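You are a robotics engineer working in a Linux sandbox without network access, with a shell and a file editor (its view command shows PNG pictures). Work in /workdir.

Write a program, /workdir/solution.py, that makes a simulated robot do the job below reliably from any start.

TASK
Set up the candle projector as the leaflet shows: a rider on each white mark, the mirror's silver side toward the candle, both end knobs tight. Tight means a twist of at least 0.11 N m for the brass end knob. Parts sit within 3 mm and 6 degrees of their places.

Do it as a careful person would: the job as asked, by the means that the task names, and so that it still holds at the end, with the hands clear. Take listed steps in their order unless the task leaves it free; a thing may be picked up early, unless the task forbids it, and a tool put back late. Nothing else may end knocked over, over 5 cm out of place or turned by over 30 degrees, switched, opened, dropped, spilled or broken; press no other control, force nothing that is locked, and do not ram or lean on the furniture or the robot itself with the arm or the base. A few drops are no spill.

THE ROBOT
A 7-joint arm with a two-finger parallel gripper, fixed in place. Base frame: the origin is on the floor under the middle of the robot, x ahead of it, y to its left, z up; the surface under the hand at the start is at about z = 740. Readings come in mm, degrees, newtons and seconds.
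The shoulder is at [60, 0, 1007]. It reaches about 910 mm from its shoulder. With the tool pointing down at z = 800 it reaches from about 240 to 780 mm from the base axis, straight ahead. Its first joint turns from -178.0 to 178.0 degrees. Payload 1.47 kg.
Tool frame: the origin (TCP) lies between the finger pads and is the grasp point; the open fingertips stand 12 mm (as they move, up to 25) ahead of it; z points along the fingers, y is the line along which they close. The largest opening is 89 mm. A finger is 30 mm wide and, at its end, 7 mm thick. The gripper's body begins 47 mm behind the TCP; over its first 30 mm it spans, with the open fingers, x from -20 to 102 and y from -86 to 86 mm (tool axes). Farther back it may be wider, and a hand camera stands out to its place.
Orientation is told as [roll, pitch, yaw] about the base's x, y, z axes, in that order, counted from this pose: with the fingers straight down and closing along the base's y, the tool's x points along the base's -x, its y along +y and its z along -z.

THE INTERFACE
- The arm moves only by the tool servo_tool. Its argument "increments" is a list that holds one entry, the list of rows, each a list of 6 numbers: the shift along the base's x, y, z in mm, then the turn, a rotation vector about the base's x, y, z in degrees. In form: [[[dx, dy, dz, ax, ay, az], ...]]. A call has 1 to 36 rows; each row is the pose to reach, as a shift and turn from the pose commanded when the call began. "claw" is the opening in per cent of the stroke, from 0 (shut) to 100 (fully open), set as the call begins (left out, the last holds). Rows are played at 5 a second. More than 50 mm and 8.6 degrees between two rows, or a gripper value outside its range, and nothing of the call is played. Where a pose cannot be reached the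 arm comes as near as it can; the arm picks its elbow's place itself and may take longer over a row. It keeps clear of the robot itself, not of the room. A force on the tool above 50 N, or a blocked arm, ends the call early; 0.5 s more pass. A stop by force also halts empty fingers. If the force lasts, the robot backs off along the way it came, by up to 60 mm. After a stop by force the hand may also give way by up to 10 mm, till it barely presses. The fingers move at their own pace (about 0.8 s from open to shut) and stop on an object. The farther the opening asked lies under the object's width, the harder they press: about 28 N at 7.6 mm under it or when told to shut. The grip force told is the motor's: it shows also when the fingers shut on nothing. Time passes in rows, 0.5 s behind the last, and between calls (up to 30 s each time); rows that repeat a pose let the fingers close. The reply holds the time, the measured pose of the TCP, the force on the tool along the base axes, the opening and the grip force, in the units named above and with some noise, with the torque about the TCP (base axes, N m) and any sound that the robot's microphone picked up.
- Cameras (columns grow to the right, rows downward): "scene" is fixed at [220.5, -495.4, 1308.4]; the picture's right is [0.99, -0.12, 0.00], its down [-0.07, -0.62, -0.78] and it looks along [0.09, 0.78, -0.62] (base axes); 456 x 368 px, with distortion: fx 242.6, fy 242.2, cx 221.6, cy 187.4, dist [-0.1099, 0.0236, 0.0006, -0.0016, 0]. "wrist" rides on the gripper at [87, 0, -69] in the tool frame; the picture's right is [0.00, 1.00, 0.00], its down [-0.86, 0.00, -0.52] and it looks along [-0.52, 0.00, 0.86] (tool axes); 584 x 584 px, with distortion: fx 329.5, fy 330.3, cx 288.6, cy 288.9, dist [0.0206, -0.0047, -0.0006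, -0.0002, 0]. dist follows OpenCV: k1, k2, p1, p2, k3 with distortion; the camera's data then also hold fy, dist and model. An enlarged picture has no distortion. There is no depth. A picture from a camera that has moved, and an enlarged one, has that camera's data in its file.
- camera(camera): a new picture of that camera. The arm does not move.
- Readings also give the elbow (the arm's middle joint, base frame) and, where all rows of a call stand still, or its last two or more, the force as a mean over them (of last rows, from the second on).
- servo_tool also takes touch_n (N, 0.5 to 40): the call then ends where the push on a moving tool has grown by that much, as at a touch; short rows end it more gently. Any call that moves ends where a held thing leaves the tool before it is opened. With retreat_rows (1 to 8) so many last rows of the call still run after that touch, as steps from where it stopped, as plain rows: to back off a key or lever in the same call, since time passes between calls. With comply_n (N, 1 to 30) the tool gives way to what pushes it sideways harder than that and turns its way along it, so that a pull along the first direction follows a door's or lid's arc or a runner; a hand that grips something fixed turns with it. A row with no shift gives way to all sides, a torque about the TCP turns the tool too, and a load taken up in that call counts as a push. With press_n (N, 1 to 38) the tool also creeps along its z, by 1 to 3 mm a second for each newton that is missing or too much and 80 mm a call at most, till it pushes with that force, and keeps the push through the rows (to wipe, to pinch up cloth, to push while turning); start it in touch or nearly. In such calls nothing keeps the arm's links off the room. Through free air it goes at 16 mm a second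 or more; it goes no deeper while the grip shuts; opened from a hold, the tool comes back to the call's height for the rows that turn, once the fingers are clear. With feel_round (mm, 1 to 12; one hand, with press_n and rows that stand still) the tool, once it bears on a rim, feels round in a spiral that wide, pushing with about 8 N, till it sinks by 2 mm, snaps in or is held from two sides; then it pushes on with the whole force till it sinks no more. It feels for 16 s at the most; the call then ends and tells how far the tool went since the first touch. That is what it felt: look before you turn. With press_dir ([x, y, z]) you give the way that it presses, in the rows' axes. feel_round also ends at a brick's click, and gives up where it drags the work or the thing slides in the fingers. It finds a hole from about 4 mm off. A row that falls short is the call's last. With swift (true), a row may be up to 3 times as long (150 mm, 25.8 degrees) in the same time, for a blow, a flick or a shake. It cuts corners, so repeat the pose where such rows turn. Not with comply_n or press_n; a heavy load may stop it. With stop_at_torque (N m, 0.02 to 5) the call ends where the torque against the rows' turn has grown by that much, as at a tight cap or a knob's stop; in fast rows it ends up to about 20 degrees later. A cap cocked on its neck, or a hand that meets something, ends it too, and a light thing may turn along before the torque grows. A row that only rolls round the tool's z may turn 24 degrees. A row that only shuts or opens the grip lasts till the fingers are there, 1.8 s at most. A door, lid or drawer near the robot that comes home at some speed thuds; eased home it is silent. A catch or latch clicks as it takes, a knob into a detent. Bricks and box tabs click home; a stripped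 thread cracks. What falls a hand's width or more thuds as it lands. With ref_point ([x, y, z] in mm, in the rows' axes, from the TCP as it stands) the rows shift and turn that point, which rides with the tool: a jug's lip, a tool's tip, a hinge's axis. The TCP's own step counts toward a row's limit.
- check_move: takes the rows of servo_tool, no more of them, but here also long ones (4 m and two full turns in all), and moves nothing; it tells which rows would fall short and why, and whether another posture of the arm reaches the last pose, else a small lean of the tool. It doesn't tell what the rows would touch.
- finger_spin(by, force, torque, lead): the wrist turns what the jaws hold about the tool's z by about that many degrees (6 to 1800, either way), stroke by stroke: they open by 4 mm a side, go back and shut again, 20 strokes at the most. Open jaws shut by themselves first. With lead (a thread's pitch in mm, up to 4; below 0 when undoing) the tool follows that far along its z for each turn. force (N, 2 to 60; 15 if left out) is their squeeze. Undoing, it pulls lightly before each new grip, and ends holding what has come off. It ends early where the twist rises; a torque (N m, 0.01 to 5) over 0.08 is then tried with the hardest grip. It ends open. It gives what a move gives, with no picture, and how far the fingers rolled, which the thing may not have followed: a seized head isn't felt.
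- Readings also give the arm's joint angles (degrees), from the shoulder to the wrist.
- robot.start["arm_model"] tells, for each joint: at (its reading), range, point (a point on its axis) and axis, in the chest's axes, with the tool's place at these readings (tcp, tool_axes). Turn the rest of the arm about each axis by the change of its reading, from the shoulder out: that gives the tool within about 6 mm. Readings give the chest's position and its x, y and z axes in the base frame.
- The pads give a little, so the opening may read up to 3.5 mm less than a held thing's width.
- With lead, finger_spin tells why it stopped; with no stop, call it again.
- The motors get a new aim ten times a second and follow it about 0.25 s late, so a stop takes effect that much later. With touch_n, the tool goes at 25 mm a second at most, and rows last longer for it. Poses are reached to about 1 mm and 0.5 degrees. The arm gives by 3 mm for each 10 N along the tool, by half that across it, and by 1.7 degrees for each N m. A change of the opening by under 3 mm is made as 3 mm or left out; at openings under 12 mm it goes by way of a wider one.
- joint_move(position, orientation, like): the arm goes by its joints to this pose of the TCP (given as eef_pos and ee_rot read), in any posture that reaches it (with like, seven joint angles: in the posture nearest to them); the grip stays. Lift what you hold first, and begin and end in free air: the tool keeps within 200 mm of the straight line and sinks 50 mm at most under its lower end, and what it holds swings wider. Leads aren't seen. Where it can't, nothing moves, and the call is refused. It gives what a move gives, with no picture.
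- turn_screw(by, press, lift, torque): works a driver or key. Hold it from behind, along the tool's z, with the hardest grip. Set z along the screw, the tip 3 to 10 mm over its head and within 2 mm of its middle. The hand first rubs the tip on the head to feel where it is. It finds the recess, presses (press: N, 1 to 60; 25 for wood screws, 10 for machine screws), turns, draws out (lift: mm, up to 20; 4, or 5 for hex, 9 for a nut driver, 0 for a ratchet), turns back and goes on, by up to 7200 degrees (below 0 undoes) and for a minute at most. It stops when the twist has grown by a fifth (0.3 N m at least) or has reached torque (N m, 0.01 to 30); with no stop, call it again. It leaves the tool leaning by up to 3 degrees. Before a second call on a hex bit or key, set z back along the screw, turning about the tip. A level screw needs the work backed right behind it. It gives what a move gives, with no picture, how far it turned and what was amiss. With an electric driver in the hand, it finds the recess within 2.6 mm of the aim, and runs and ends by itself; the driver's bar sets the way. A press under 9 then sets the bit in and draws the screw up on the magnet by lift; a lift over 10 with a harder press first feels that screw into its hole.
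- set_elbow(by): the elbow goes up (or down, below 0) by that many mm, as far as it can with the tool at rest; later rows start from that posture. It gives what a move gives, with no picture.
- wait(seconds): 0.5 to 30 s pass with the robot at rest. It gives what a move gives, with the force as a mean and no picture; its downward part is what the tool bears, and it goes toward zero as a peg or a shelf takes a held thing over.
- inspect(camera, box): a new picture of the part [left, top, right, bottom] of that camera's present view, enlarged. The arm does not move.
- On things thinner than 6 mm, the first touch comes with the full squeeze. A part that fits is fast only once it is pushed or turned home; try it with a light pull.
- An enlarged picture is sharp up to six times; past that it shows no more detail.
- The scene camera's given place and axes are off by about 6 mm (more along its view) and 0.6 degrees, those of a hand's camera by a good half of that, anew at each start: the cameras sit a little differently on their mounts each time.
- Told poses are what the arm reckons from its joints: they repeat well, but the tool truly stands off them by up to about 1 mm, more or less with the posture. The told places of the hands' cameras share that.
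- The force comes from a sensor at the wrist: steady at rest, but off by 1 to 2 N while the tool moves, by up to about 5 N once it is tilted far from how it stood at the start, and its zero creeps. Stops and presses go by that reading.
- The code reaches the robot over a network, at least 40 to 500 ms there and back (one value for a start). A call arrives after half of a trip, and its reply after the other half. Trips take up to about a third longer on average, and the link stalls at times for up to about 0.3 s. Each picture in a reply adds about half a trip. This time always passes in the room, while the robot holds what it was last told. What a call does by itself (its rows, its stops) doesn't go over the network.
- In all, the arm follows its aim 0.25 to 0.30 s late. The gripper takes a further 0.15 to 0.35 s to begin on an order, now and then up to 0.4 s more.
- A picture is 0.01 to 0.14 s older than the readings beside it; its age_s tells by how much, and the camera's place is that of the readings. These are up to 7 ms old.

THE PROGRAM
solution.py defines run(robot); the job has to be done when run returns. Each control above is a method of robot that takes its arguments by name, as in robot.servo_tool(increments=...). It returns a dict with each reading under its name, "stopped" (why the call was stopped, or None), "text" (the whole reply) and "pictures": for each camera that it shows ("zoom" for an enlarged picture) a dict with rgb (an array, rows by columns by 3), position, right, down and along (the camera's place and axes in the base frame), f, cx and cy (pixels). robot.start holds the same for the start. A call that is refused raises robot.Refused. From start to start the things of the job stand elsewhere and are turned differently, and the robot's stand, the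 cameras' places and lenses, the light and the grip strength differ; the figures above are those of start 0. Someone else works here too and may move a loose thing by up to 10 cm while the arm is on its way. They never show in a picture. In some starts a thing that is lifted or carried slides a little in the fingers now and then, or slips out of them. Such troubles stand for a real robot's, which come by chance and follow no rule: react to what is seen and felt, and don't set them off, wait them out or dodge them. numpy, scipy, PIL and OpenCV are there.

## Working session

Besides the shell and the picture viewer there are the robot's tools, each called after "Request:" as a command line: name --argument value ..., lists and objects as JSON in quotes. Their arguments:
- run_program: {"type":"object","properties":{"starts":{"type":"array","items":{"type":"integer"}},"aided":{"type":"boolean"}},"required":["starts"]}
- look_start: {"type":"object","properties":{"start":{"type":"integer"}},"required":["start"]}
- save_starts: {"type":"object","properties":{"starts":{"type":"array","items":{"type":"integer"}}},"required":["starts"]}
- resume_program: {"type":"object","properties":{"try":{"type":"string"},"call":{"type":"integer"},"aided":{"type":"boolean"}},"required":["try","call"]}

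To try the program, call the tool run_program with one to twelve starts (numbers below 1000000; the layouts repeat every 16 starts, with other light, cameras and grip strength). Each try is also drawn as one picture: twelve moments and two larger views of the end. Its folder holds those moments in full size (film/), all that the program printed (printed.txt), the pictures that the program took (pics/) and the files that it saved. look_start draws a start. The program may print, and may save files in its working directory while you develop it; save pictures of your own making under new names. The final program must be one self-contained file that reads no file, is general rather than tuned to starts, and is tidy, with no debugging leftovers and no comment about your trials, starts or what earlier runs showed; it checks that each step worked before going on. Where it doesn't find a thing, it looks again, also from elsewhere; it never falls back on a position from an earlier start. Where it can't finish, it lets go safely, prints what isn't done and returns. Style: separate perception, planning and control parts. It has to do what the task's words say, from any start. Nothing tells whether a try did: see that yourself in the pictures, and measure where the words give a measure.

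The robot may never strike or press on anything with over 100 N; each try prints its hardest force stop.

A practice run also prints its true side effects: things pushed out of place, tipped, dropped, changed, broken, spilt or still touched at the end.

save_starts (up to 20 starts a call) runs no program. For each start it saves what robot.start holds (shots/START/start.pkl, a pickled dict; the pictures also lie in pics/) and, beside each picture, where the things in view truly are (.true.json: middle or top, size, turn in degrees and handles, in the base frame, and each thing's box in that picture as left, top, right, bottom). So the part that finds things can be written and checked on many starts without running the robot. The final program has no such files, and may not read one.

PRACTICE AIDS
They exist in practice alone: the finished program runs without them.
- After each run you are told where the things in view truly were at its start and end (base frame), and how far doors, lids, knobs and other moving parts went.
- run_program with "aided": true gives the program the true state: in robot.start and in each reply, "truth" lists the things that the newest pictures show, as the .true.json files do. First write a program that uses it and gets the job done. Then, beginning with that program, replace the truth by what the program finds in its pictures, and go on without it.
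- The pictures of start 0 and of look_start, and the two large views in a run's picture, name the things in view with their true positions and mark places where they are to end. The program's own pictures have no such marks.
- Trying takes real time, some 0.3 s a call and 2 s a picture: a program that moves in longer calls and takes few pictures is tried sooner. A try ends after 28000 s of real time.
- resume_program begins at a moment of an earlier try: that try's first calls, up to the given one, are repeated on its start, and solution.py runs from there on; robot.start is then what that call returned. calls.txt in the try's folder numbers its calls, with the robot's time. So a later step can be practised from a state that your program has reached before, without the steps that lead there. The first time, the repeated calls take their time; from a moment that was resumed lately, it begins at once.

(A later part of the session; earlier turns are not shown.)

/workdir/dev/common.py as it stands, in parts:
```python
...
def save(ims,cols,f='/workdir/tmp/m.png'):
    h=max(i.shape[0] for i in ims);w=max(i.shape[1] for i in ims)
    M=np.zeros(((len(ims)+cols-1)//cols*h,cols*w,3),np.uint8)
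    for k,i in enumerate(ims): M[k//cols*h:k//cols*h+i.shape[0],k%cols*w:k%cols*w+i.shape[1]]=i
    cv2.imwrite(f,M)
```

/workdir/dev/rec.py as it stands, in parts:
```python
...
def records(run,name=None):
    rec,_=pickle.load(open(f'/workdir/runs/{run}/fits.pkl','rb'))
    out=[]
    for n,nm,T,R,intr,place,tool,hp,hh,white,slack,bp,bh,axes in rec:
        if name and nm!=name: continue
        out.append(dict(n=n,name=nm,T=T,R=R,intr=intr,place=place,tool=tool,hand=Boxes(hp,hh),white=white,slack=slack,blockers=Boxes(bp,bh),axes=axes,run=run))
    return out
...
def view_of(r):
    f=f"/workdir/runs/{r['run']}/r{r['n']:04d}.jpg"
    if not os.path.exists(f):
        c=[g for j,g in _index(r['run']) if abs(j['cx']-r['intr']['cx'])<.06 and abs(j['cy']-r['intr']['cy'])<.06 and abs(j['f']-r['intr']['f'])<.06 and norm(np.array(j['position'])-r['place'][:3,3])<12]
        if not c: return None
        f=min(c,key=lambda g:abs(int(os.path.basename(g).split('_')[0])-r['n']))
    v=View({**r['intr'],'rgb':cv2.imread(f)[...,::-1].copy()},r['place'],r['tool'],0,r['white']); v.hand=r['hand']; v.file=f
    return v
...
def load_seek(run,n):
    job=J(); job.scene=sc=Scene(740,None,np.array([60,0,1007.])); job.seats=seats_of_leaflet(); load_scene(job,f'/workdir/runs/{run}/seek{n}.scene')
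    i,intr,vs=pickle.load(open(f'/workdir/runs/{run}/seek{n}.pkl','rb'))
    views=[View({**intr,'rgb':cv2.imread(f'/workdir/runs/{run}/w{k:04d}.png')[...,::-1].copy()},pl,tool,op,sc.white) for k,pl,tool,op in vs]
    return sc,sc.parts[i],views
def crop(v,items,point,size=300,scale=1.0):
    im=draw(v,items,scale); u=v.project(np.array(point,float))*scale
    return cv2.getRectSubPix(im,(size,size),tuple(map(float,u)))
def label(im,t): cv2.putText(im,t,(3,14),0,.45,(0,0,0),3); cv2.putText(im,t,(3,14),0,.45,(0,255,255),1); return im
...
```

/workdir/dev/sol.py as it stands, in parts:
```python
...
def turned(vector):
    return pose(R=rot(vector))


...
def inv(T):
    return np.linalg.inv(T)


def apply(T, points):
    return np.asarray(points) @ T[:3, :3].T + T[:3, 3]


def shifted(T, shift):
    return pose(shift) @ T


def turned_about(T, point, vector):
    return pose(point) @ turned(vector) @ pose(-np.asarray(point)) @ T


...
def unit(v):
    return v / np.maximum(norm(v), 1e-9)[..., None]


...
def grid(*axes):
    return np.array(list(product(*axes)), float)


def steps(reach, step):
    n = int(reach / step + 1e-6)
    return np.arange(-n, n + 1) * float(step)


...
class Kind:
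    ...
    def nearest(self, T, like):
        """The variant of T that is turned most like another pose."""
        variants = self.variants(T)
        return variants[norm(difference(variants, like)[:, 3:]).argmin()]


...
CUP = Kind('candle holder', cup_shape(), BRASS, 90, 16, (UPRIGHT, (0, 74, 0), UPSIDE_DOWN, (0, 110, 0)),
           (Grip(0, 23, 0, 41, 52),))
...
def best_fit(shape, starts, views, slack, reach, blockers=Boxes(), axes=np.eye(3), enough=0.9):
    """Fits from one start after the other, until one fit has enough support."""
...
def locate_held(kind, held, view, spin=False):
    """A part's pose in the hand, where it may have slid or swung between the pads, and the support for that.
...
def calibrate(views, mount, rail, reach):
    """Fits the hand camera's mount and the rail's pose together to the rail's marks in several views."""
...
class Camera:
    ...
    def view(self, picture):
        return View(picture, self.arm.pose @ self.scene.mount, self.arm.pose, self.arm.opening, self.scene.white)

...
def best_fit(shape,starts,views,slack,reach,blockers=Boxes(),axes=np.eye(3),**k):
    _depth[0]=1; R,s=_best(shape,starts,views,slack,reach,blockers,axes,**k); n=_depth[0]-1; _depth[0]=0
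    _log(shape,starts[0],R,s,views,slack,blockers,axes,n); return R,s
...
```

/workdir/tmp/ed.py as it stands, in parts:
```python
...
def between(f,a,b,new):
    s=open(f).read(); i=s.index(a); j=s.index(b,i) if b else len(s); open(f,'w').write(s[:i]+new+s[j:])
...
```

```bash
cd /workdir; for s in 28 33 34 35 36; do echo "--- $s"; grep -E "TROUBLE|seek|survey|INJECT" runs/027_start$s/log.txt | cut -c1-170; done
```

```text
--- 28
[67 75s] survey [] [657.95 198.56 740.58   0.08   0.   -90.15]
[165 369s] TROUBLE the end knob slipped out of the fingers
[185 394s] seek end knob 5 True [446. 552. 773.] [ 0. -0.  1.]
[195 411s] INJECT end knob 0 55 [446.45 552.61 825.12]
[199 417s] TROUBLE the end knob slipped out of the fingers
[231 470s] seek end knob 5 True [447. 553. 773.] [ 0. -0.  1.]
[328 740s] INJECT rider 17 36 [593.38 383.72 845.12]
[333 750s] TROUBLE the rider slipped out of the fingers
[353 777s] seek rider 5 True [603. 376. 760.] [ 1.    0.01 -0.  ]
[499 1031s] INJECT rider 2 30 [535.33 576.72 855.23]
[504 1038s] TROUBLE the rider slipped out of the fingers
[524 1064s] seek rider 5 True [525. 576. 780.] [-0.  0.  1.]
[679 1284s] TROUBLE the candle holder does not go in
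[696 1316s] INJECT candle holder 9 45 [519.67 368.68 872.  ]
[701 1326s] TROUBLE the candle holder slipped out of the fingers
[737 1389s] seek candle holder 5 True [522. 366. 791.] [ 0. -0.  1.]
[862 1585s] INJECT mirror 0 15 [ 533.44 -107.27  845.37]
[866 1591s] TROUBLE the mirror slipped out of the fingers
[885 1615s] seek mirror 5 True [ 533. -106.  781.] [-0. -0.  1.]
--- 33
[67 95s] survey [] [609.4  248.08 740.64   0.08   0.   -89.98]
[77 145s] TROUBLE the fingers did not close on the end knob
[98 178s] seek end knob 5 True [392. 460. 773.] [0. 0. 1.]
[192 479s] INJECT end knob 0 46 [406.46 608.82 825.43]
[196 487s] TROUBLE the end knob slipped out of the fingers
[216 520s] seek end knob 5 True [407. 611. 773.] [ 0. -0.  1.]
[358 910s] INJECT rider 0 7 [489.34 303.02 846.53]
[362 918s] TROUBLE the rider slipped out of the fingers
[382 953s] seek rider 5 True [498. 308. 780.] [0. 0. 1.]
[462 1113s] INJECT rider 2 34 [497.31 633.68 856.25]
[467 1122s] TROUBLE the rider slipped out of the fingers
[487 1154s] seek rider 5 True [489. 626. 780.] [-0.  0.  1.]
[586 1348s] INJECT slotted holder 1 16 [311.72  56.79 873.35]
[591 1358s] TROUBLE the slotted holder slipped out of the fingers
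[611 1392s] seek slotted holder 5 True [313.  56. 767.] [0. 0. 1.]
[689 1542s] INJECT mirror 2 15 [493.32 -20.34 880.86]
[694 1551s] TROUBLE the mirror slipped out of the fingers
[714 1583s] seek mirror 5 True [498.  16. 798.] [0.19 0.   0.98]
[803 1770s] INJECT green condenser 1 12 [483.58 183.81 876.8 ]
[808 1779s] TROUBLE the green condenser slipped out of the fingers
[828 1814s] seek green condenser 5 True [483. 183. 781.] [0. 0. 1.]
--- 34
[68 86s] survey ['rider'] [460.63 570.63 740.48  -0.11  -0.09 136.34]
[325 805s] INJECT rider 1 11 [160.64 697.44 841.72]
[330 814s] TROUBLE the rider slipped out of the fingers
[350 842s] seek rider 5 True [275. 563. 780.] [0. 0. 1.]
[400 926s] TROUBLE the rider on mark 5 does not sit right
[465 1014s] seek rider 10 True [167. 696. 780.] [0.01 0.01 1.  ]
[485 1066s] seek rider 5 True [167. 696. 781.] [-0.  0.  1.]
[489 1076s] TROUBLE the rider is not where it was
[510 1106s] seek rider 5 True [ 83. 738. 780.] [0. 0. 1.]
[520 1129s] INJECT rider 1 9 [118.65 731.92 842.16]
[525 1137s] TROUBLE the rider slipped out of the fingers
[557 1199s] seek rider 5 True [126. 736. 780.] [0.   0.01 1.  ]
[640 1350s] INJECT slotted holder 32 37 [472.92 529.6  872.24]
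[645 1364s] TROUBLE the slotted holder slipped out of the fingers
[665 1394s] seek slotted holder 5 True [476. 534. 820.] [-0.    0.01  1.  ]
[748 1563s] INJECT slotted holder 0 43 [491.58  77.01 835.15]
[752 1570s] TROUBLE the slotted holder slipped out of the fingers
[772 1604s] seek slotted holder 5 False [450. 119. 749.] [ 1.    0.01 -0.  ]
[792 1665s] seek slotted holder 5 False [450. 119. 749.] [-1.  0. -0.]
[852 1782s] INJECT candle 3 32 [198.97 424.05 923.08]
[857 1792s] TROUBLE the candle slipped out of the fingers
[877 1822s] seek candle 5 True [181. 431. 748.] [-1.  0.  0.]
[922 1929s] TROUBLE the candle lies the other way round
[1024 2123s] INJECT red objective 0 14 [445.56 379.26 842.57]
[1028 2129s] TROUBLE the red objective slipped out of the fingers
[1049 2160s] seek red objective 5 False [438. 372. 800.] [ 0.02 -0.37 -0.93]
[1069 2209s] seek red objective 5 False [438. 372. 800.] [ 0.   -0.37 -0.93]
[1212 2502s] TROUBLE the red objective does not sit right
[1224 2528s] TROUBLE no red objective can be taken
[1224 2528s] TROUBLE no red objective can be taken
[1241 2574s] TROUBLE no red objective can be taken
--- 35
[67 81s] survey [] [360.68 570.95 740.07   0.02   0.01 -44.91]
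[162 384s] INJECT end knob 11 25 [216.99 554.44 847.03]
[167 395s] TROUBLE the end knob slipped out of the fingers
[187 424s] seek end knob 5 True [229. 564. 777.] [-1. -0. -0.]
[187 424s] TROUBLE no end knob can be taken
[199 456s] TROUBLE no end knob can be taken
[199 456s] TROUBLE no end knob can be taken
[199 456s] TROUBLE no end knob can be taken
[211 492s] TROUBLE no end knob can be taken
[245 562s] INJECT rider 2 8 [220.84 598.41 841.16]
[250 570s] TROUBLE the rider slipped out of the fingers
[270 601s] seek rider 5 True [241. 629. 772.] [-0.02  0.7  -0.71]
[594 1185s] INJECT candle 1 31 [187.44 401.18 857.01]
[599 1193s] TROUBLE the candle slipped out of the fingers
[619 1225s] seek candle 5 True [221. 409. 748.] [ 0.86 -0.49 -0.1 ]
[619 1225s] TROUBLE no candle can be taken
[636 1281s] TROUBLE no candle can be taken
[636 1281s] TROUBLE no candle can be taken
[636 1281s] TROUBLE no candle can be taken
[653 1335s] TROUBLE no candle can be taken
--- 36
[68 96s] survey ['rider'] [629.36  12.39 739.8    0.05   0.   -90.9 ]
[399 952s] seek rider 10 False [481. 448. 779.] [ 0.02  0.01 -1.  ]
[419 1014s] seek rider 5 True [481. 448. 780.] [0.01 0.01 1.  ]
[423 1032s] TROUBLE the rider is not where it was
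[444 1067s] seek rider 5 True [444. 397. 779.] [0. 0. 1.]
[455 1089s] INJECT rider 3 18 [467.65 322.66 853.36]
[460 1101s] TROUBLE the rider slipped out of the fingers
[492 1172s] seek rider 5 True [461. 343. 779.] [0. 0. 1.]
[619 1416s] INJECT slotted holder 5 39 [ 377.99 -253.98  872.1 ]
[624 1426s] TROUBLE the slotted holder slipped out of the fingers
[644 1457s] seek slotted holder 5 True [ 385. -249.  790.] [0. 0. 1.]
[721 1611s] INJECT candle 1 18 [343.38 143.86 856.43]
[726 1620s] TROUBLE the candle slipped out of the fingers
[746 1652s] seek candle 5 True [339. 145. 761.] [ 0. -0.  1.]
[801 1765s] INJECT arrow slide 2 15 [ 483.66 -337.37  904.  ]
[806 1774s] TROUBLE the arrow slide slipped out of the fingers
[826 1804s] seek arrow slide 5 True [ 411. -355.  767.] [1. 0. 0.]
[888 1934s] INJECT white screen 0 13 [ 483.42 -176.57  845.62]
[892 1942s] TROUBLE the white screen slipped out of the fingers
[912 1975s] seek white screen 5 True [ 458. -163.  800.] [-0.35 -0.7   0.63]
[993 2163s] TROUBLE the slotted holder on mark 6 does not sit right
```

```bash
cd /workdir && awk -F'[][ ]' '$2>=640 && $2<=700' runs/027_start28/log.txt | cut -c1-200; echo ------; awk -F'[][ ]' '$2>=375 && $2<=402' runs/027_start34/log.txt | cut -c1-200;  echo -----; awk -F'[][ ]' '$2>=985 && $2<=1030' runs/027_start36/log.txt | cut -c1-200; cat dev/v2.py
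```

```text
[640 1238s]       settle [ 0.24 -0.5  -0.64  0.07 -0.17  0.17]
[641 1239s] insert the candle holder on mark 2 (2, 0) 4 16.24 [-1.98  0.52  0.    0.07 -0.17  0.17] [ 0.  -0.5  1.1]
[645 1242s]    fit candle holder 0.86 [ 0.01 -0.02  0.01 -0.03 -0.04 -0.01] x50
[645 1242s]    fit rider 0.97 [ 0.02  0.07  0.05 -0.    0.01 -0.  ] 
[647 1247s] insert the candle holder on mark 2 (-2, 0) 4 16.3 [ 2.04 -1.7   0.   -0.17  0.29 -0.32] [-0.1 -0.6  1.4]
[651 1250s]    fit candle holder 0.87 [ 0.04 -0.01  0.04 -0.01 -0.13 -0.01] x50
[651 1250s]    fit rider 0.97 [-0.27 -0.11  0.04 -0.   -0.01  0.04] 
[653 1254s] insert the candle holder on mark 2 (1.2, 1.2) 4 15.11 [-1.08 -0.28  0.    0.44 -0.23  0.21] [-1.4 -0.7  0.6]
[657 1257s]    fit candle holder 0.87 [ 0.18 -0.02 -0.   -0.04 -0.43 -0.01] x50
[657 1257s]    fit rider 0.98 [ 0.11  0.11 -0.01 -0.01  0.03  0.02] 
[658 1260s]       settle [-0.78  0.71 -0.62  0.03  0.01 -0.25]
[659 1261s]       settle [ 1.02  0.21  0.18 -0.16  0.47  0.26]
[660 1262s]       settle [-0.58 -0.99 -0.02  0.01 -0.22 -0.05]
[661 1264s] insert the candle holder on mark 2 (-1.2, -1.2) 4 15.22 [ 0.27 -0.07  0.   -0.01  0.14 -0.05] [ 0.7 -0.3  1. ]
[663 1266s]       settle [ 1.17  0.53  0.28  0.13 -0.41 -0.06]
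[664 1266s]       settle [-0.13 -0.17 -0.82 -0.06  0.06 -0.05]
[667 1268s]    fit candle holder 0.85 [-0.01 -0.01 -0.   -0.    0.01 -0.01] x50
[667 1268s]    fit rider 0.97 [ 0.07  0.01 -0.01 -0.01  0.01  0.06] 
[668 1271s]       settle [-0.64  0.31  0.58 -0.07  0.08  0.03]
[670 1274s] insert the candle holder on mark 2 (1.2, -1.2) 4 15.12 [-0.36  0.25  0.   -0.07  0.08  0.03] [-0.2 -0.1  1. ]
[672 1276s]       settle [ 0.24  0.85  0.48 -0.07  0.08  0.03]
[673 1276s]       settle [ 0.34  0.75 -0.22 -0.07  0.08  0.03]
[676 1278s]    fit candle holder 0.87 [ 0.04 -0.01 -0.   -0.03 -0.13 -0.01] x50
[676 1278s]    fit rider 0.98 [ 0.01 -0.51  0.02  0.01  0.01 -0.08] 
[678 1283s] insert the candle holder on mark 2 (-1.2, 1.2) 4 16.2 [-0.28 -2.03  0.    0.04 -0.47 -0.06] [-0.5 -0.3  1. ]
[679 1284s] TROUBLE the candle holder does not go in
[679 1284s] == the candle holder on mark 2
[682 1290s]    fit candle holder 0.87 [ 0.11  0.02 -0.07 -0.02 -0.02 -0.01] x50
[686 1299s] plan candle holder [488.78 382.98 790.56] tilt 0.0 w 23 
[690 1306s]    fit candle holder 0.95 [-1.08 -0.31  0.24  0.07 -0.03 -6.13] 
[696 1316s]    fit candle holder 0.87 [-0.07  0.2  -0.21 -0.11 -0.13 -2.71] x7
[696 1316s]    fit candle holder 0.87 [ 0.    0.   -0.01 -0.04  0.   -0.2 ] x50
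[696 1316s] INJECT candle holder 9 45 [519.67 368.68 872.  ]
------
[377 891s]    fit rider 0.94 [ 0.1   0.07 -0.46  0.18  0.2  -0.24] 
[377 891s] placed the rider on mark 4 0.94 [-0.02 -0.12 -0.46] [ 0.01 -0.27 -0.24]
[377 891s] == the rider on mark 5
[377 891s] plan rider [ 76.35 760.21 780.24] tilt 30.04 w 56 
[382 897s]    fit rider 0.98 [ 0.5  -0.22 -0.23 -0.   -0.04 -0.05] 
[388 908s]    fit rider 0.92 [ 0.12  0.07 -0.95 -0.   -0.46 -0.05] x6
[391 912s]    fit rider 0.90 [ 1.81 -0.12 -1.87  0.01 -3.69  0.07] x4
[391 912s]    fit rail 0.89 [ 0.24  0.08 -0.01 -0.    0.    0.  ] 
[394 916s]    fit rider 0.90 [-0.09 -0.06  0.03 -0.01  0.35  0.05] 
[394 916s]    fit rail 0.86 [ 0.07 -0.06 -0.01  0.    0.    0.01] 
[396 921s] insert the rider on mark 5 (0, 0) 4 -1.99 [ 0.37 -0.34  0.    0.07  0.16 -0.14] [0.2 0.3 0.3]
[400 926s]    fit rider 0.99 [-1.39  1.42 -1.31 -0.15 -0.01  0.22] x2
[400 926s] placed the rider on mark 5 0.99 [ 1.98 -0.06 -1.31] [0.1  0.11 0.22]
[400 926s] TROUBLE the rider on mark 5 does not sit right
[400 926s] == the rider on mark 5
[400 926s] plan rider [381.48 646.77 776.86] tilt 19.85 w 56 
-----
[985 2143s]    fit rail 0.73 [ 0.01 -0.19 -0.03  0.    0.    0.  ] 
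[985 2143s]    fit rider 0.91 [ 0.56 -0.98 -0.08 -0.11  0.21 -0.01] x2
[985 2143s]    fit slotted holder 0.75 [ 0.17 -0.18  0.08 -0.29 -0.17 -0.43] x8
[985 2143s]    fit white screen 0.81 [-0.23 -0.46  0.35 -0.2   0.28  0.28] x8
[989 2153s]    fit rail 0.87 [ 0.02  0.35 -0.03  0.    0.    0.06] 
[989 2153s]    fit slotted holder 0.70 [-0.28 -0.21  0.17  0.27 -0.04 -0.07] x8
[993 2163s]    fit rail 0.98 [-0.65 -0.25 -0.03  0.    0.   -0.09] 
[993 2163s]    fit slotted holder 0.75 [ 0.04  4.74  0.04 -0.02 -0.01  0.17] x8
[993 2163s] placed the rider on mark 6 0.91 [ 0.42  0.58 -0.36] [-0.28  0.04 -0.19]
[993 2163s] placed the slotted holder on mark 6 0.75 [-4.89  0.09  0.24] [ 0.39 -0.36 -0.46]
[993 2163s] TROUBLE the slotted holder on mark 6 does not sit right
[993 2163s] == the slotted holder on mark 6
[993 2163s] plan white screen [ 626.65 -167.54  856.25] tilt 0.56 w 68 stopover
[997 2170s]    fit white screen 0.88 [ 0.01 -0.2  -0.1   0.44 -0.2   0.04] x8
[1003 2182s]    fit white screen 0.74 [-0.14  0.06  0.45  0.08 -0.37 -0.05] x50
[1006 2190s]    fit white screen 0.75 [ 0.02  0.01  0.06 -0.03  0.04  0.  ] x50
[1010 2199s] == the slotted holder on mark 6
[1019 2223s]    fit rail 0.98 [ 0.13 -0.12 -0.07  0.   -0.   -0.02] 
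[1024 2235s]    fit rail 0.97 [-0.31  0.69 -0.06  0.    0.    0.03] 
[1028 2240s]    fit rail 0.93 [-0.2  -0.45  0.04  0.   -0.    0.01] 
[1028 2240s]    fit rider 0.81 [-0.05 -0.03 -0.17 -0.1  -0.29 -0.02] x8
[1028 2240s] placed the rider on mark 6 0.81 [ 0.45  0.53 -0.54] [ 0.01 -0.05 -0.21]
[1028 2240s] plan slotted holder [ 627.24 -162.31  803.92] tilt 0.33 w 58 
from rec import *
ims=[]
for a in sys.argv[2:]:
    s,n=a.split(':'); run=s if '_' in s else f'{sys.argv[1]}_start{s}'; R=[r for r in records(run) if r['n']==int(n)]
    v=view_of(R[0]); im=draw(v,[((RAIL if r['name']=='rail' else N[r['name']].shape),r['R']) for r in R])
    ims.append(label(cv2.resize(im,(440,440),interpolation=cv2.INTER_AREA),a))
save(ims,min(len(ims),4))
```

```bash
cd /workdir && awk -F'[][ ]' '$2>=600 && $2<=640' runs/027_start28/log.txt | cut -c1-200; awk -F'[][ ]' '$2>=737 && $2<=765' runs/027_start28/log.txt | cut -c1-200; cd dev; export OMP_NUM_THREADS=1 OPENBLAS_NUM_THREADS=1; python3 v2.py 027 28:645 28:657 28:667 28:676 36:985 36:989 36:993 34:394
```

```text
[600 1190s]       settle [-0.57 -0.85  0.59  0.04 -0.16 -0.16]
[601 1191s]       settle [ 0.23  0.45 -1.01  0.04 -0.16 -0.16]
[602 1192s]       settle [ 0.63 -0.15  0.79 -0.07  0.25  0.34]
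[603 1194s] insert the candle holder on mark 2 (0, 0) 4 15.21 [ 0.03  0.05  0.   -0.07  0.25  0.34] [ 0.1 -0.8  1.2]
[607 1196s]    fit candle holder 0.84 [-0.07  0.01  0.01  0.04  0.1  -0.02] x50
[607 1196s]    fit rider 0.98 [ 0.02  0.12  0.09  0.07 -0.07 -0.15] 
[608 1200s]       settle [ 0.32 -0.83 -0.13  0.18 -0.16 -0.3 ]
[609 1200s]       settle [ 0.12  0.57  0.57 -0.39  0.06  0.21]
[611 1203s] insert the candle holder on mark 2 (1, 0) 4 15.13 [-0.84  0.38  0.    0.07  0.25 -0.29] [-0.2 -0.5  1.2]
[615 1206s]    fit candle holder 0.84 [ 0.16 -0.03  0.05 -0.06 -0.54 -0.01] x50
[615 1206s]    fit rider 0.98 [ 0.44 -0.19  0.07  0.01  0.01 -0.21] 
[616 1209s]       settle [-0.75  0.31 -0.21  0.22  0.02  0.01]
[618 1212s] insert the candle holder on mark 2 (-1, 0) 4 15.41 [ 0.22 -0.1   0.   -0.24 -0.17  0.01] [ 0.3 -0.6  1.2]
[620 1214s]       settle [ 0.52 -0.8  -0.21  0.22  0.02  0.01]
[623 1216s]    fit candle holder 0.86 [-0.22  0.02 -0.04  0.01  0.71 -0.02] x50
[623 1216s]    fit rider 0.98 [-0.26  0.2   0.08  0.01  0.01 -0.11] 
[625 1220s] insert the candle holder on mark 2 (0, 1) 4 14.89 [-0.77 -0.15  0.   -0.13 -0.2  -0.08] [ 0.  -1.   1.1]
[626 1222s] insert the candle holder on mark 2 (0, 1) 8 15.09 [-0.97 -0.75  0.   -0.13 -0.2  -0.08] [-0.4 -1.   1.2]
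[628 1224s]       settle [ 0.63 -0.15  0.51 -0.13 -0.2  -0.08]
[629 1224s]       settle [ 0.23  0.25 -0.69  0.15  0.45  0.42]
[631 1226s]    fit candle holder 0.83 [-0.29  0.06  0.08  0.15  0.89 -0.02] x50
[631 1226s]    fit rider 0.97 [ 0.18  0.76  0.07  0.   -0.   -0.45] 
[633 1230s] insert the candle holder on mark 2 (0, -1) 4 15.2 [0.07 0.89 0.   0.02 0.51 0.11] [0.4 0.  1.1]
[637 1233s]    fit candle holder 0.85 [ 0.01 -0.04  0.06 -0.07 -0.29 -0.01] x50
[637 1233s]    fit rider 0.99 [ 0.15 -0.2   0.02 -0.02  0.05 -0.04] 
[638 1236s]       settle [ 0.94 -0.2  -0.24 -0.02 -0.12  0.07]
[639 1237s]       settle [-0.16  1.    0.76  0.07 -0.17  0.17]
[640 1238s]       settle [ 0.24 -0.5  -0.64  0.07 -0.17  0.17]
[737 1389s] seek candle holder 5 True [522. 366. 791.] [ 0. -0.  1.]
[737 1389s] plan candle holder [522.09 366.16 790.56] tilt 0.08 w 23 
[741 1400s]    fit candle holder 0.91 [ 0.12  0.3   0.14 -0.06 -0.03 -1.11] 
[747 1409s]    fit candle holder 0.93 [-0.11  0.14 -0.08 -0.23 -0.01 -7.09] x7
[747 1409s]    fit candle holder 0.91 [ 0.01 -0.02 -0.01 -0.09 -0.03 -3.21] 
[750 1413s]    fit candle holder 0.92 [ 0.07 -0.01 -0.14 -0.04 -0.01 -0.01] 
[750 1413s]    fit rider 0.85 [ 0.42 -0.52 -0.05  0.09  0.15 -0.03] 
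[753 1415s]    fit candle holder 0.93 [-0.05  0.    0.06 -0.01  0.02 -0.01] 
[753 1415s]    fit rider 0.83 [-0.14 -0.03 -0.    0.08  0.11  0.23] 
[755 1420s] insert the candle holder on mark 2 (0, 0) 4 1.04 [ 0.29 -0.17  0.    0.03  0.06  0.02] [-0.6 -0.7  1.2]
[759 1424s]    fit candle holder 0.96 [ 0.09 -0.05  0.83 -0.16  0.01 -0.  ] 
[759 1424s] placed the candle holder on mark 2 0.96 [0.05 0.09 0.83] [-0.01 -0.16 -0.  ]
[759 1424s] == the slotted holder on mark 3
[759 1424s] plan slotted holder [447.12  53.06 774.73] tilt 0.11 w 58 
[763 1433s]    fit slotted holder 0.98 [-0.48  0.33  0.09  0.2   0.    0.02] 
```

View /workdir/tmp/m.png

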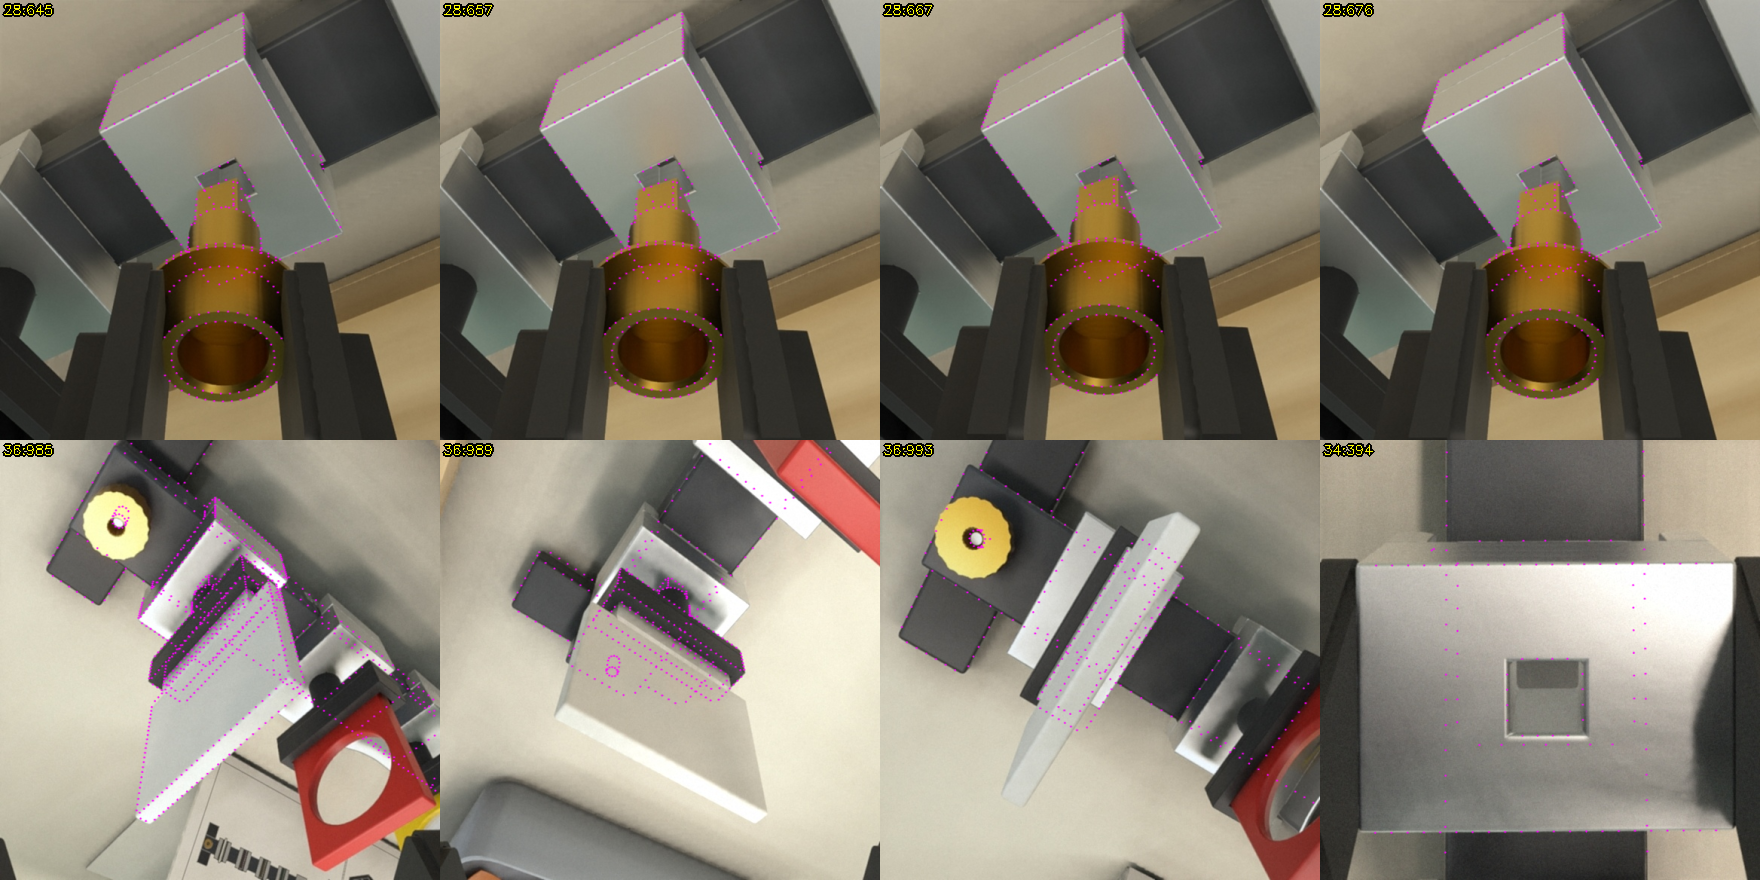

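```bash
cd /workdir && awk -F'[][ ]' '$2>=565 && $2<=600' runs/027_start28/log.txt | grep -v settle | cut -c1-200; cat dev/rec.py; ls runs/027_start28/r05[6-9]*.jpg
```

```text
[567 1138s]    fit slotted holder 0.95 [-0.03  0.01 -0.03 -0.02  0.05  0.02] 
[567 1138s]    fit rider 0.96 [ 0.03 -0.13 -0.03 -0.06 -0.03  0.18] 
[569 1142s] insert the slotted holder on mark 1 (0, 0) 4 0.26 [-0.4  -0.13  0.    0.01 -0.01 -0.17] [-0.5 -0.7  1.3]
[573 1147s]    fit slotted holder 0.98 [ 0.37  0.17 -0.24  0.02  0.02  0.17] 
[573 1147s] placed the slotted holder on mark 1 0.98 [-0.17  0.36 -0.24] [-0.02  0.02  0.17]
[573 1147s] == the candle holder on mark 2
[573 1147s] plan candle holder [443.83 363.07 774.73] tilt 0.05 w 23 
[578 1154s]    fit candle holder 0.95 [ 0.    0.44  0.12 -0.13 -0.15 -0.01] 
[584 1163s]    fit candle holder 0.91 [-0.27  0.35 -0.14  0.39  0.05 58.58] x7
[584 1163s]    fit candle holder 0.90 [ 0.01  0.05 -0.01  0.15 -0.    0.72] 
[587 1172s]    fit candle holder 0.85 [ 0.03 -0.01 -0.11  0.01 -0.02 -0.02] x50
[587 1172s]    fit rider 0.99 [-0.02 -0.37  0.1   0.08 -0.19 -0.16] 
[590 1176s]    fit candle holder 0.85 [-0.07 -0.02  0.04  0.    0.04 -0.02] x50
[590 1176s]    fit rider 0.97 [ 0.15  0.21  0.08  0.08 -0.12 -0.01] 
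[594 1184s] insert the candle holder on mark 2 (0, 0) 4 15.22 [-0.13  0.15  0.   -0.21 -0.36  0.04] [ 0.5 -0.8  1.2]
[599 1187s]    fit candle holder 0.85 [-0.23  0.04 -0.02  0.03  0.72 -0.02] x50
[599 1187s]    fit rider 0.99 [-0.43 -0.    0.08  0.06 -0.06 -0.22] 
from common import *
import glob,os
N={k.name:k for k in KIT}
def records(run,name=None):
    rec,_=pickle.load(open(f'/workdir/runs/{run}/fits.pkl','rb'))
    out=[]
    for n,nm,T,R,intr,place,tool,hp,hh,white,slack,bp,bh,axes in rec:
        if name and nm!=name: continue
        out.append(dict(n=n,name=nm,T=T,R=R,intr=intr,place=place,tool=tool,hand=Boxes(hp,hh),white=white,slack=slack,blockers=Boxes(bp,bh),axes=axes,run=run))
    return out
@cache
def _index(run):
    return [(json.load(open(f)),f[:-4]+'png') for f in sorted(glob.glob(f"/workdir/runs/{run}/pics/*_zoom.json"))]
def view_of(r):
    f=f"/workdir/runs/{r['run']}/r{r['n']:04d}.jpg"
    if not os.path.exists(f):
        c=[g for j,g in _index(r['run']) if abs(j['cx']-r['intr']['cx'])<.06 and abs(j['cy']-r['intr']['cy'])<.06 and abs(j['f']-r['intr']['f'])<.06 and norm(np.array(j['position'])-r['place'][:3,3])<12]
        if not c: return None
        f=min(c,key=lambda g:abs(int(os.path.basename(g).split('_')[0])-r['n']))
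    v=View({**r['intr'],'rgb':cv2.imread(f)[...,::-1].copy()},r['place'],r['tool'],0,r['white']); v.hand=r['hand']; v.file=f
    return v
class J: pass
def load_seek(run,n):
    job=J(); job.scene=sc=Scene(740,None,np.array([60,0,1007.])); job.seats=seats_of_leaflet(); load_scene(job,f'/workdir/runs/{run}/seek{n}.scene')
    i,intr,vs=pickle.load(open(f'/workdir/runs/{run}/seek{n}.pkl','rb'))
    views=[View({**intr,'rgb':cv2.imread(f'/workdir/runs/{run}/w{k:04d}.png')[...,::-1].copy()},pl,tool,op,sc.white) for k,pl,tool,op in vs]
    return sc,sc.parts[i],views
def crop(v,items,point,size=300,scale=1.0):
    im=draw(v,items,scale); u=v.project(np.array(point,float))*scale
    return cv2.getRectSubPix(im,(size,size),tuple(map(float,u)))
def label(im,t): cv2.putText(im,t,(3,14),0,.45,(0,0,0),3); cv2.putText(im,t,(3,14),0,.45,(0,255,255),1); return im
def load_job(run,n,start=None):
    job=J(); start=start or int(run.split('start')[1])%16
    st=pickle.load(open(f'/workdir/shots/{start}/start.pkl','rb')); kin=Kinematics(st)
    job.scene=sc=Scene(740,None,kin.shoulder); job.seats=seats_of_leaflet(); load_scene(job,f'/workdir/runs/{run}/scene{n}.pkl'); job.planner=Planner(kin,sc); job.start=st
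    return job
runs/027_start28/r0561.jpg
runs/027_start28/r0564.jpg
runs/027_start28/r0567.jpg
runs/027_start28/r0573.jpg
runs/027_start28/r0578.jpg
runs/027_start28/r0584.jpg
runs/027_start28/r0587.jpg
runs/027_start28/r0590.jpg
runs/027_start28/r0599.jpg
```

```bash
cd /workdir/dev; export OMP_NUM_THREADS=1 OPENBLAS_NUM_THREADS=1; cat common.py; cat > c1.py <<'E'
from rec import *
ims=[]
for run,n in (('027_start28',578),('027_start28',584),('027_start28',590),('027_start28',747),('027_start28',753)):
    R=[r for r in records(run) if r['n']==n and r['name']=='candle holder']; r=R[-1]; v=view_of(r)
    p=apply(r['R'],10*Z)
    ims.append(label(crop(v,[],p,340,2.5),f'{n}')); 
    ims.append(label(crop(v,[(CUP.shape,r['R'])],p,340,2.5),f'{n}'))
save(ims[::2]+ims[1::2],5)
E
python3 c1.py
```

```text
import sys,pickle,json,time
sys.path.insert(0,'/workdir/dev')
from sol import *
np.set_printoptions(suppress=True,precision=2,linewidth=170)
STARTS=[16,1,2,3,4,21,6,7,8,9,10,11,12,13,14,15]
def load(s,tags=('first','cal','survey')):
    d=pickle.load(open(f'/workdir/data/{s}.pkl','rb'))
    vs=[]
    for tag,pic,tool,op in d['log']:
        if tag in tags:
            v=View(pic,tool@d['mount'],tool,op); v.tag=tag; vs.append(v)
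    return d,vs
def truth(s):
    out=[]
    for c in ('scene','wrist'):
        d=json.load(open(f'/workdir/shots/{s%16}/pics/000_{c}.true.json')); L=d if isinstance(d,list) else d.get('things',d)
        out+=[t for t in L if 'centre' in t and not any(t['name']==o['name'] and t['centre']==o['centre'] for o in out)]
    return out
def draw(v,items,scale=1,blockers=Boxes()):
    im=cv2.resize(v.rgb[...,::-1],None,fx=scale,fy=scale,interpolation=cv2.INTER_CUBIC)
    for sh,T in items:
        for u in v.project(v.contour(sh,T,blockers)[0]): cv2.circle(im,tuple(((u+.5)*scale*16-8).astype(int)),11,(255,0,255),-1,cv2.LINE_AA,4)
    return im
def save(ims,cols,f='/workdir/tmp/m.png'):
    h=max(i.shape[0] for i in ims);w=max(i.shape[1] for i in ims)
    M=np.zeros(((len(ims)+cols-1)//cols*h,cols*w,3),np.uint8)
    for k,i in enumerate(ims): M[k//cols*h:k//cols*h+i.shape[0],k%cols*w:k%cols*w+i.shape[1]]=i
    cv2.imwrite(f,M)
```

View /workdir/tmp/m.png

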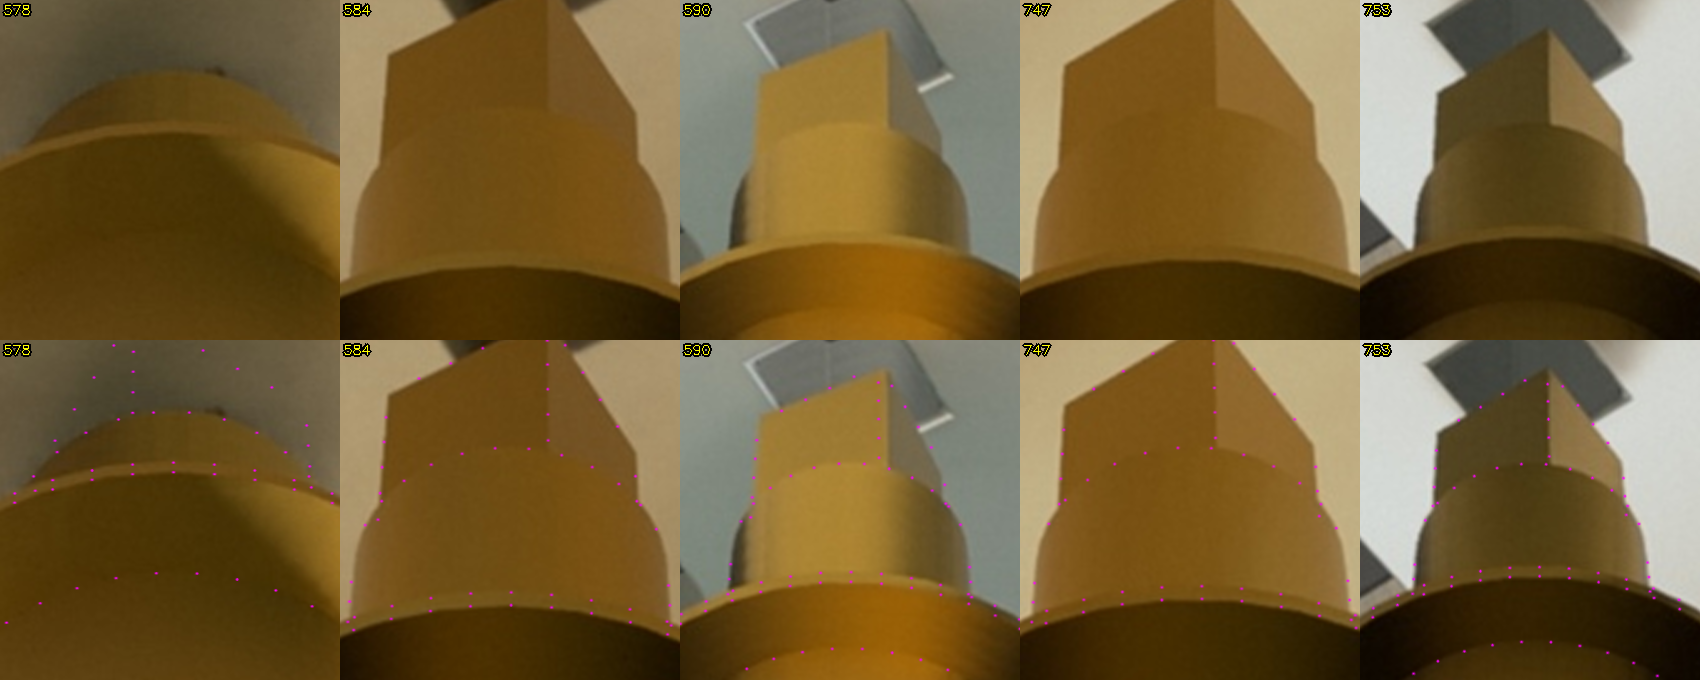

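```bash
cd /workdir; cat tmp/ed.py; cat > tmp/e1.py <<'E'
exec(open('/workdir/tmp/ed.py').read())
between(C,'def locate_held(','def calibrate(','''def locate_held(kind, held, view):
    """A part's pose in the hand, where it may have slid, swung or spun between the pads, and the support for that."""
    T, across = view.tool @ held, view.tool[:3, 1]
    axes = np.column_stack([unit(np.cross(across, T[:3, 2])), across, T[:3, 2]])
    pads, down = apply(view.tool, 12 * Z), unit(across * across[2] - Z)
    slack = (2.5, 0.5, 2.5, 0.5, 4, 8 if kind.spins else 0.5)
    slips = sorted(grid(np.arange(0, 25, 4), steps(24, 8)), key=lambda slip: slip[0] + abs(slip[1]))
    starts = [shifted(turned_about(T, pads, swing * across), slide * down) for slide, swing in slips]
    found, support = best_fit(kind.shape, starts, [view], slack, 2.5, axes=axes)
    if kind.spins:
        starts = found @ turned(np.outer(np.arange(0, kind.symmetry, 15), Z))
        found, support = best_fit(kind.shape, starts, [view], slack, 2.0, axes=axes, enough=1)
    return inv(view.tool) @ kind.nearest(found, T) if kind.spins else inv(view.tool) @ found, support


''')
E
cd dev; cat > c2.py <<'E'
from rec import *
ims=[]
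for run,n in (('027_start34',1069),('027_start35',187),('027_start35',619)):
    sc,part,views=load_seek(run,n)
    for v in views[:5]:
        ims.append(label(crop(v,[(part.kind.shape,part.pose)],part.middle,340,2.2),f'{n}'))
save(ims,5)
E
python3 c2.py
```

```text
def sub(f,a,b,n=1):
    s=open(f).read(); assert s.count(a)>=1,(f,a); open(f,'w').write(s.replace(a,b) if n==0 else s.replace(a,b,n))
def between(f,a,b,new):
    s=open(f).read(); i=s.index(a); j=s.index(b,i) if b else len(s); open(f,'w').write(s[:i]+new+s[j:])
A,B,C,D,E,F=['/workdir/src/'+n+'.py' for n in('a_geometry','b_models','c_perception','d_planning','e_control','f_job')]
```

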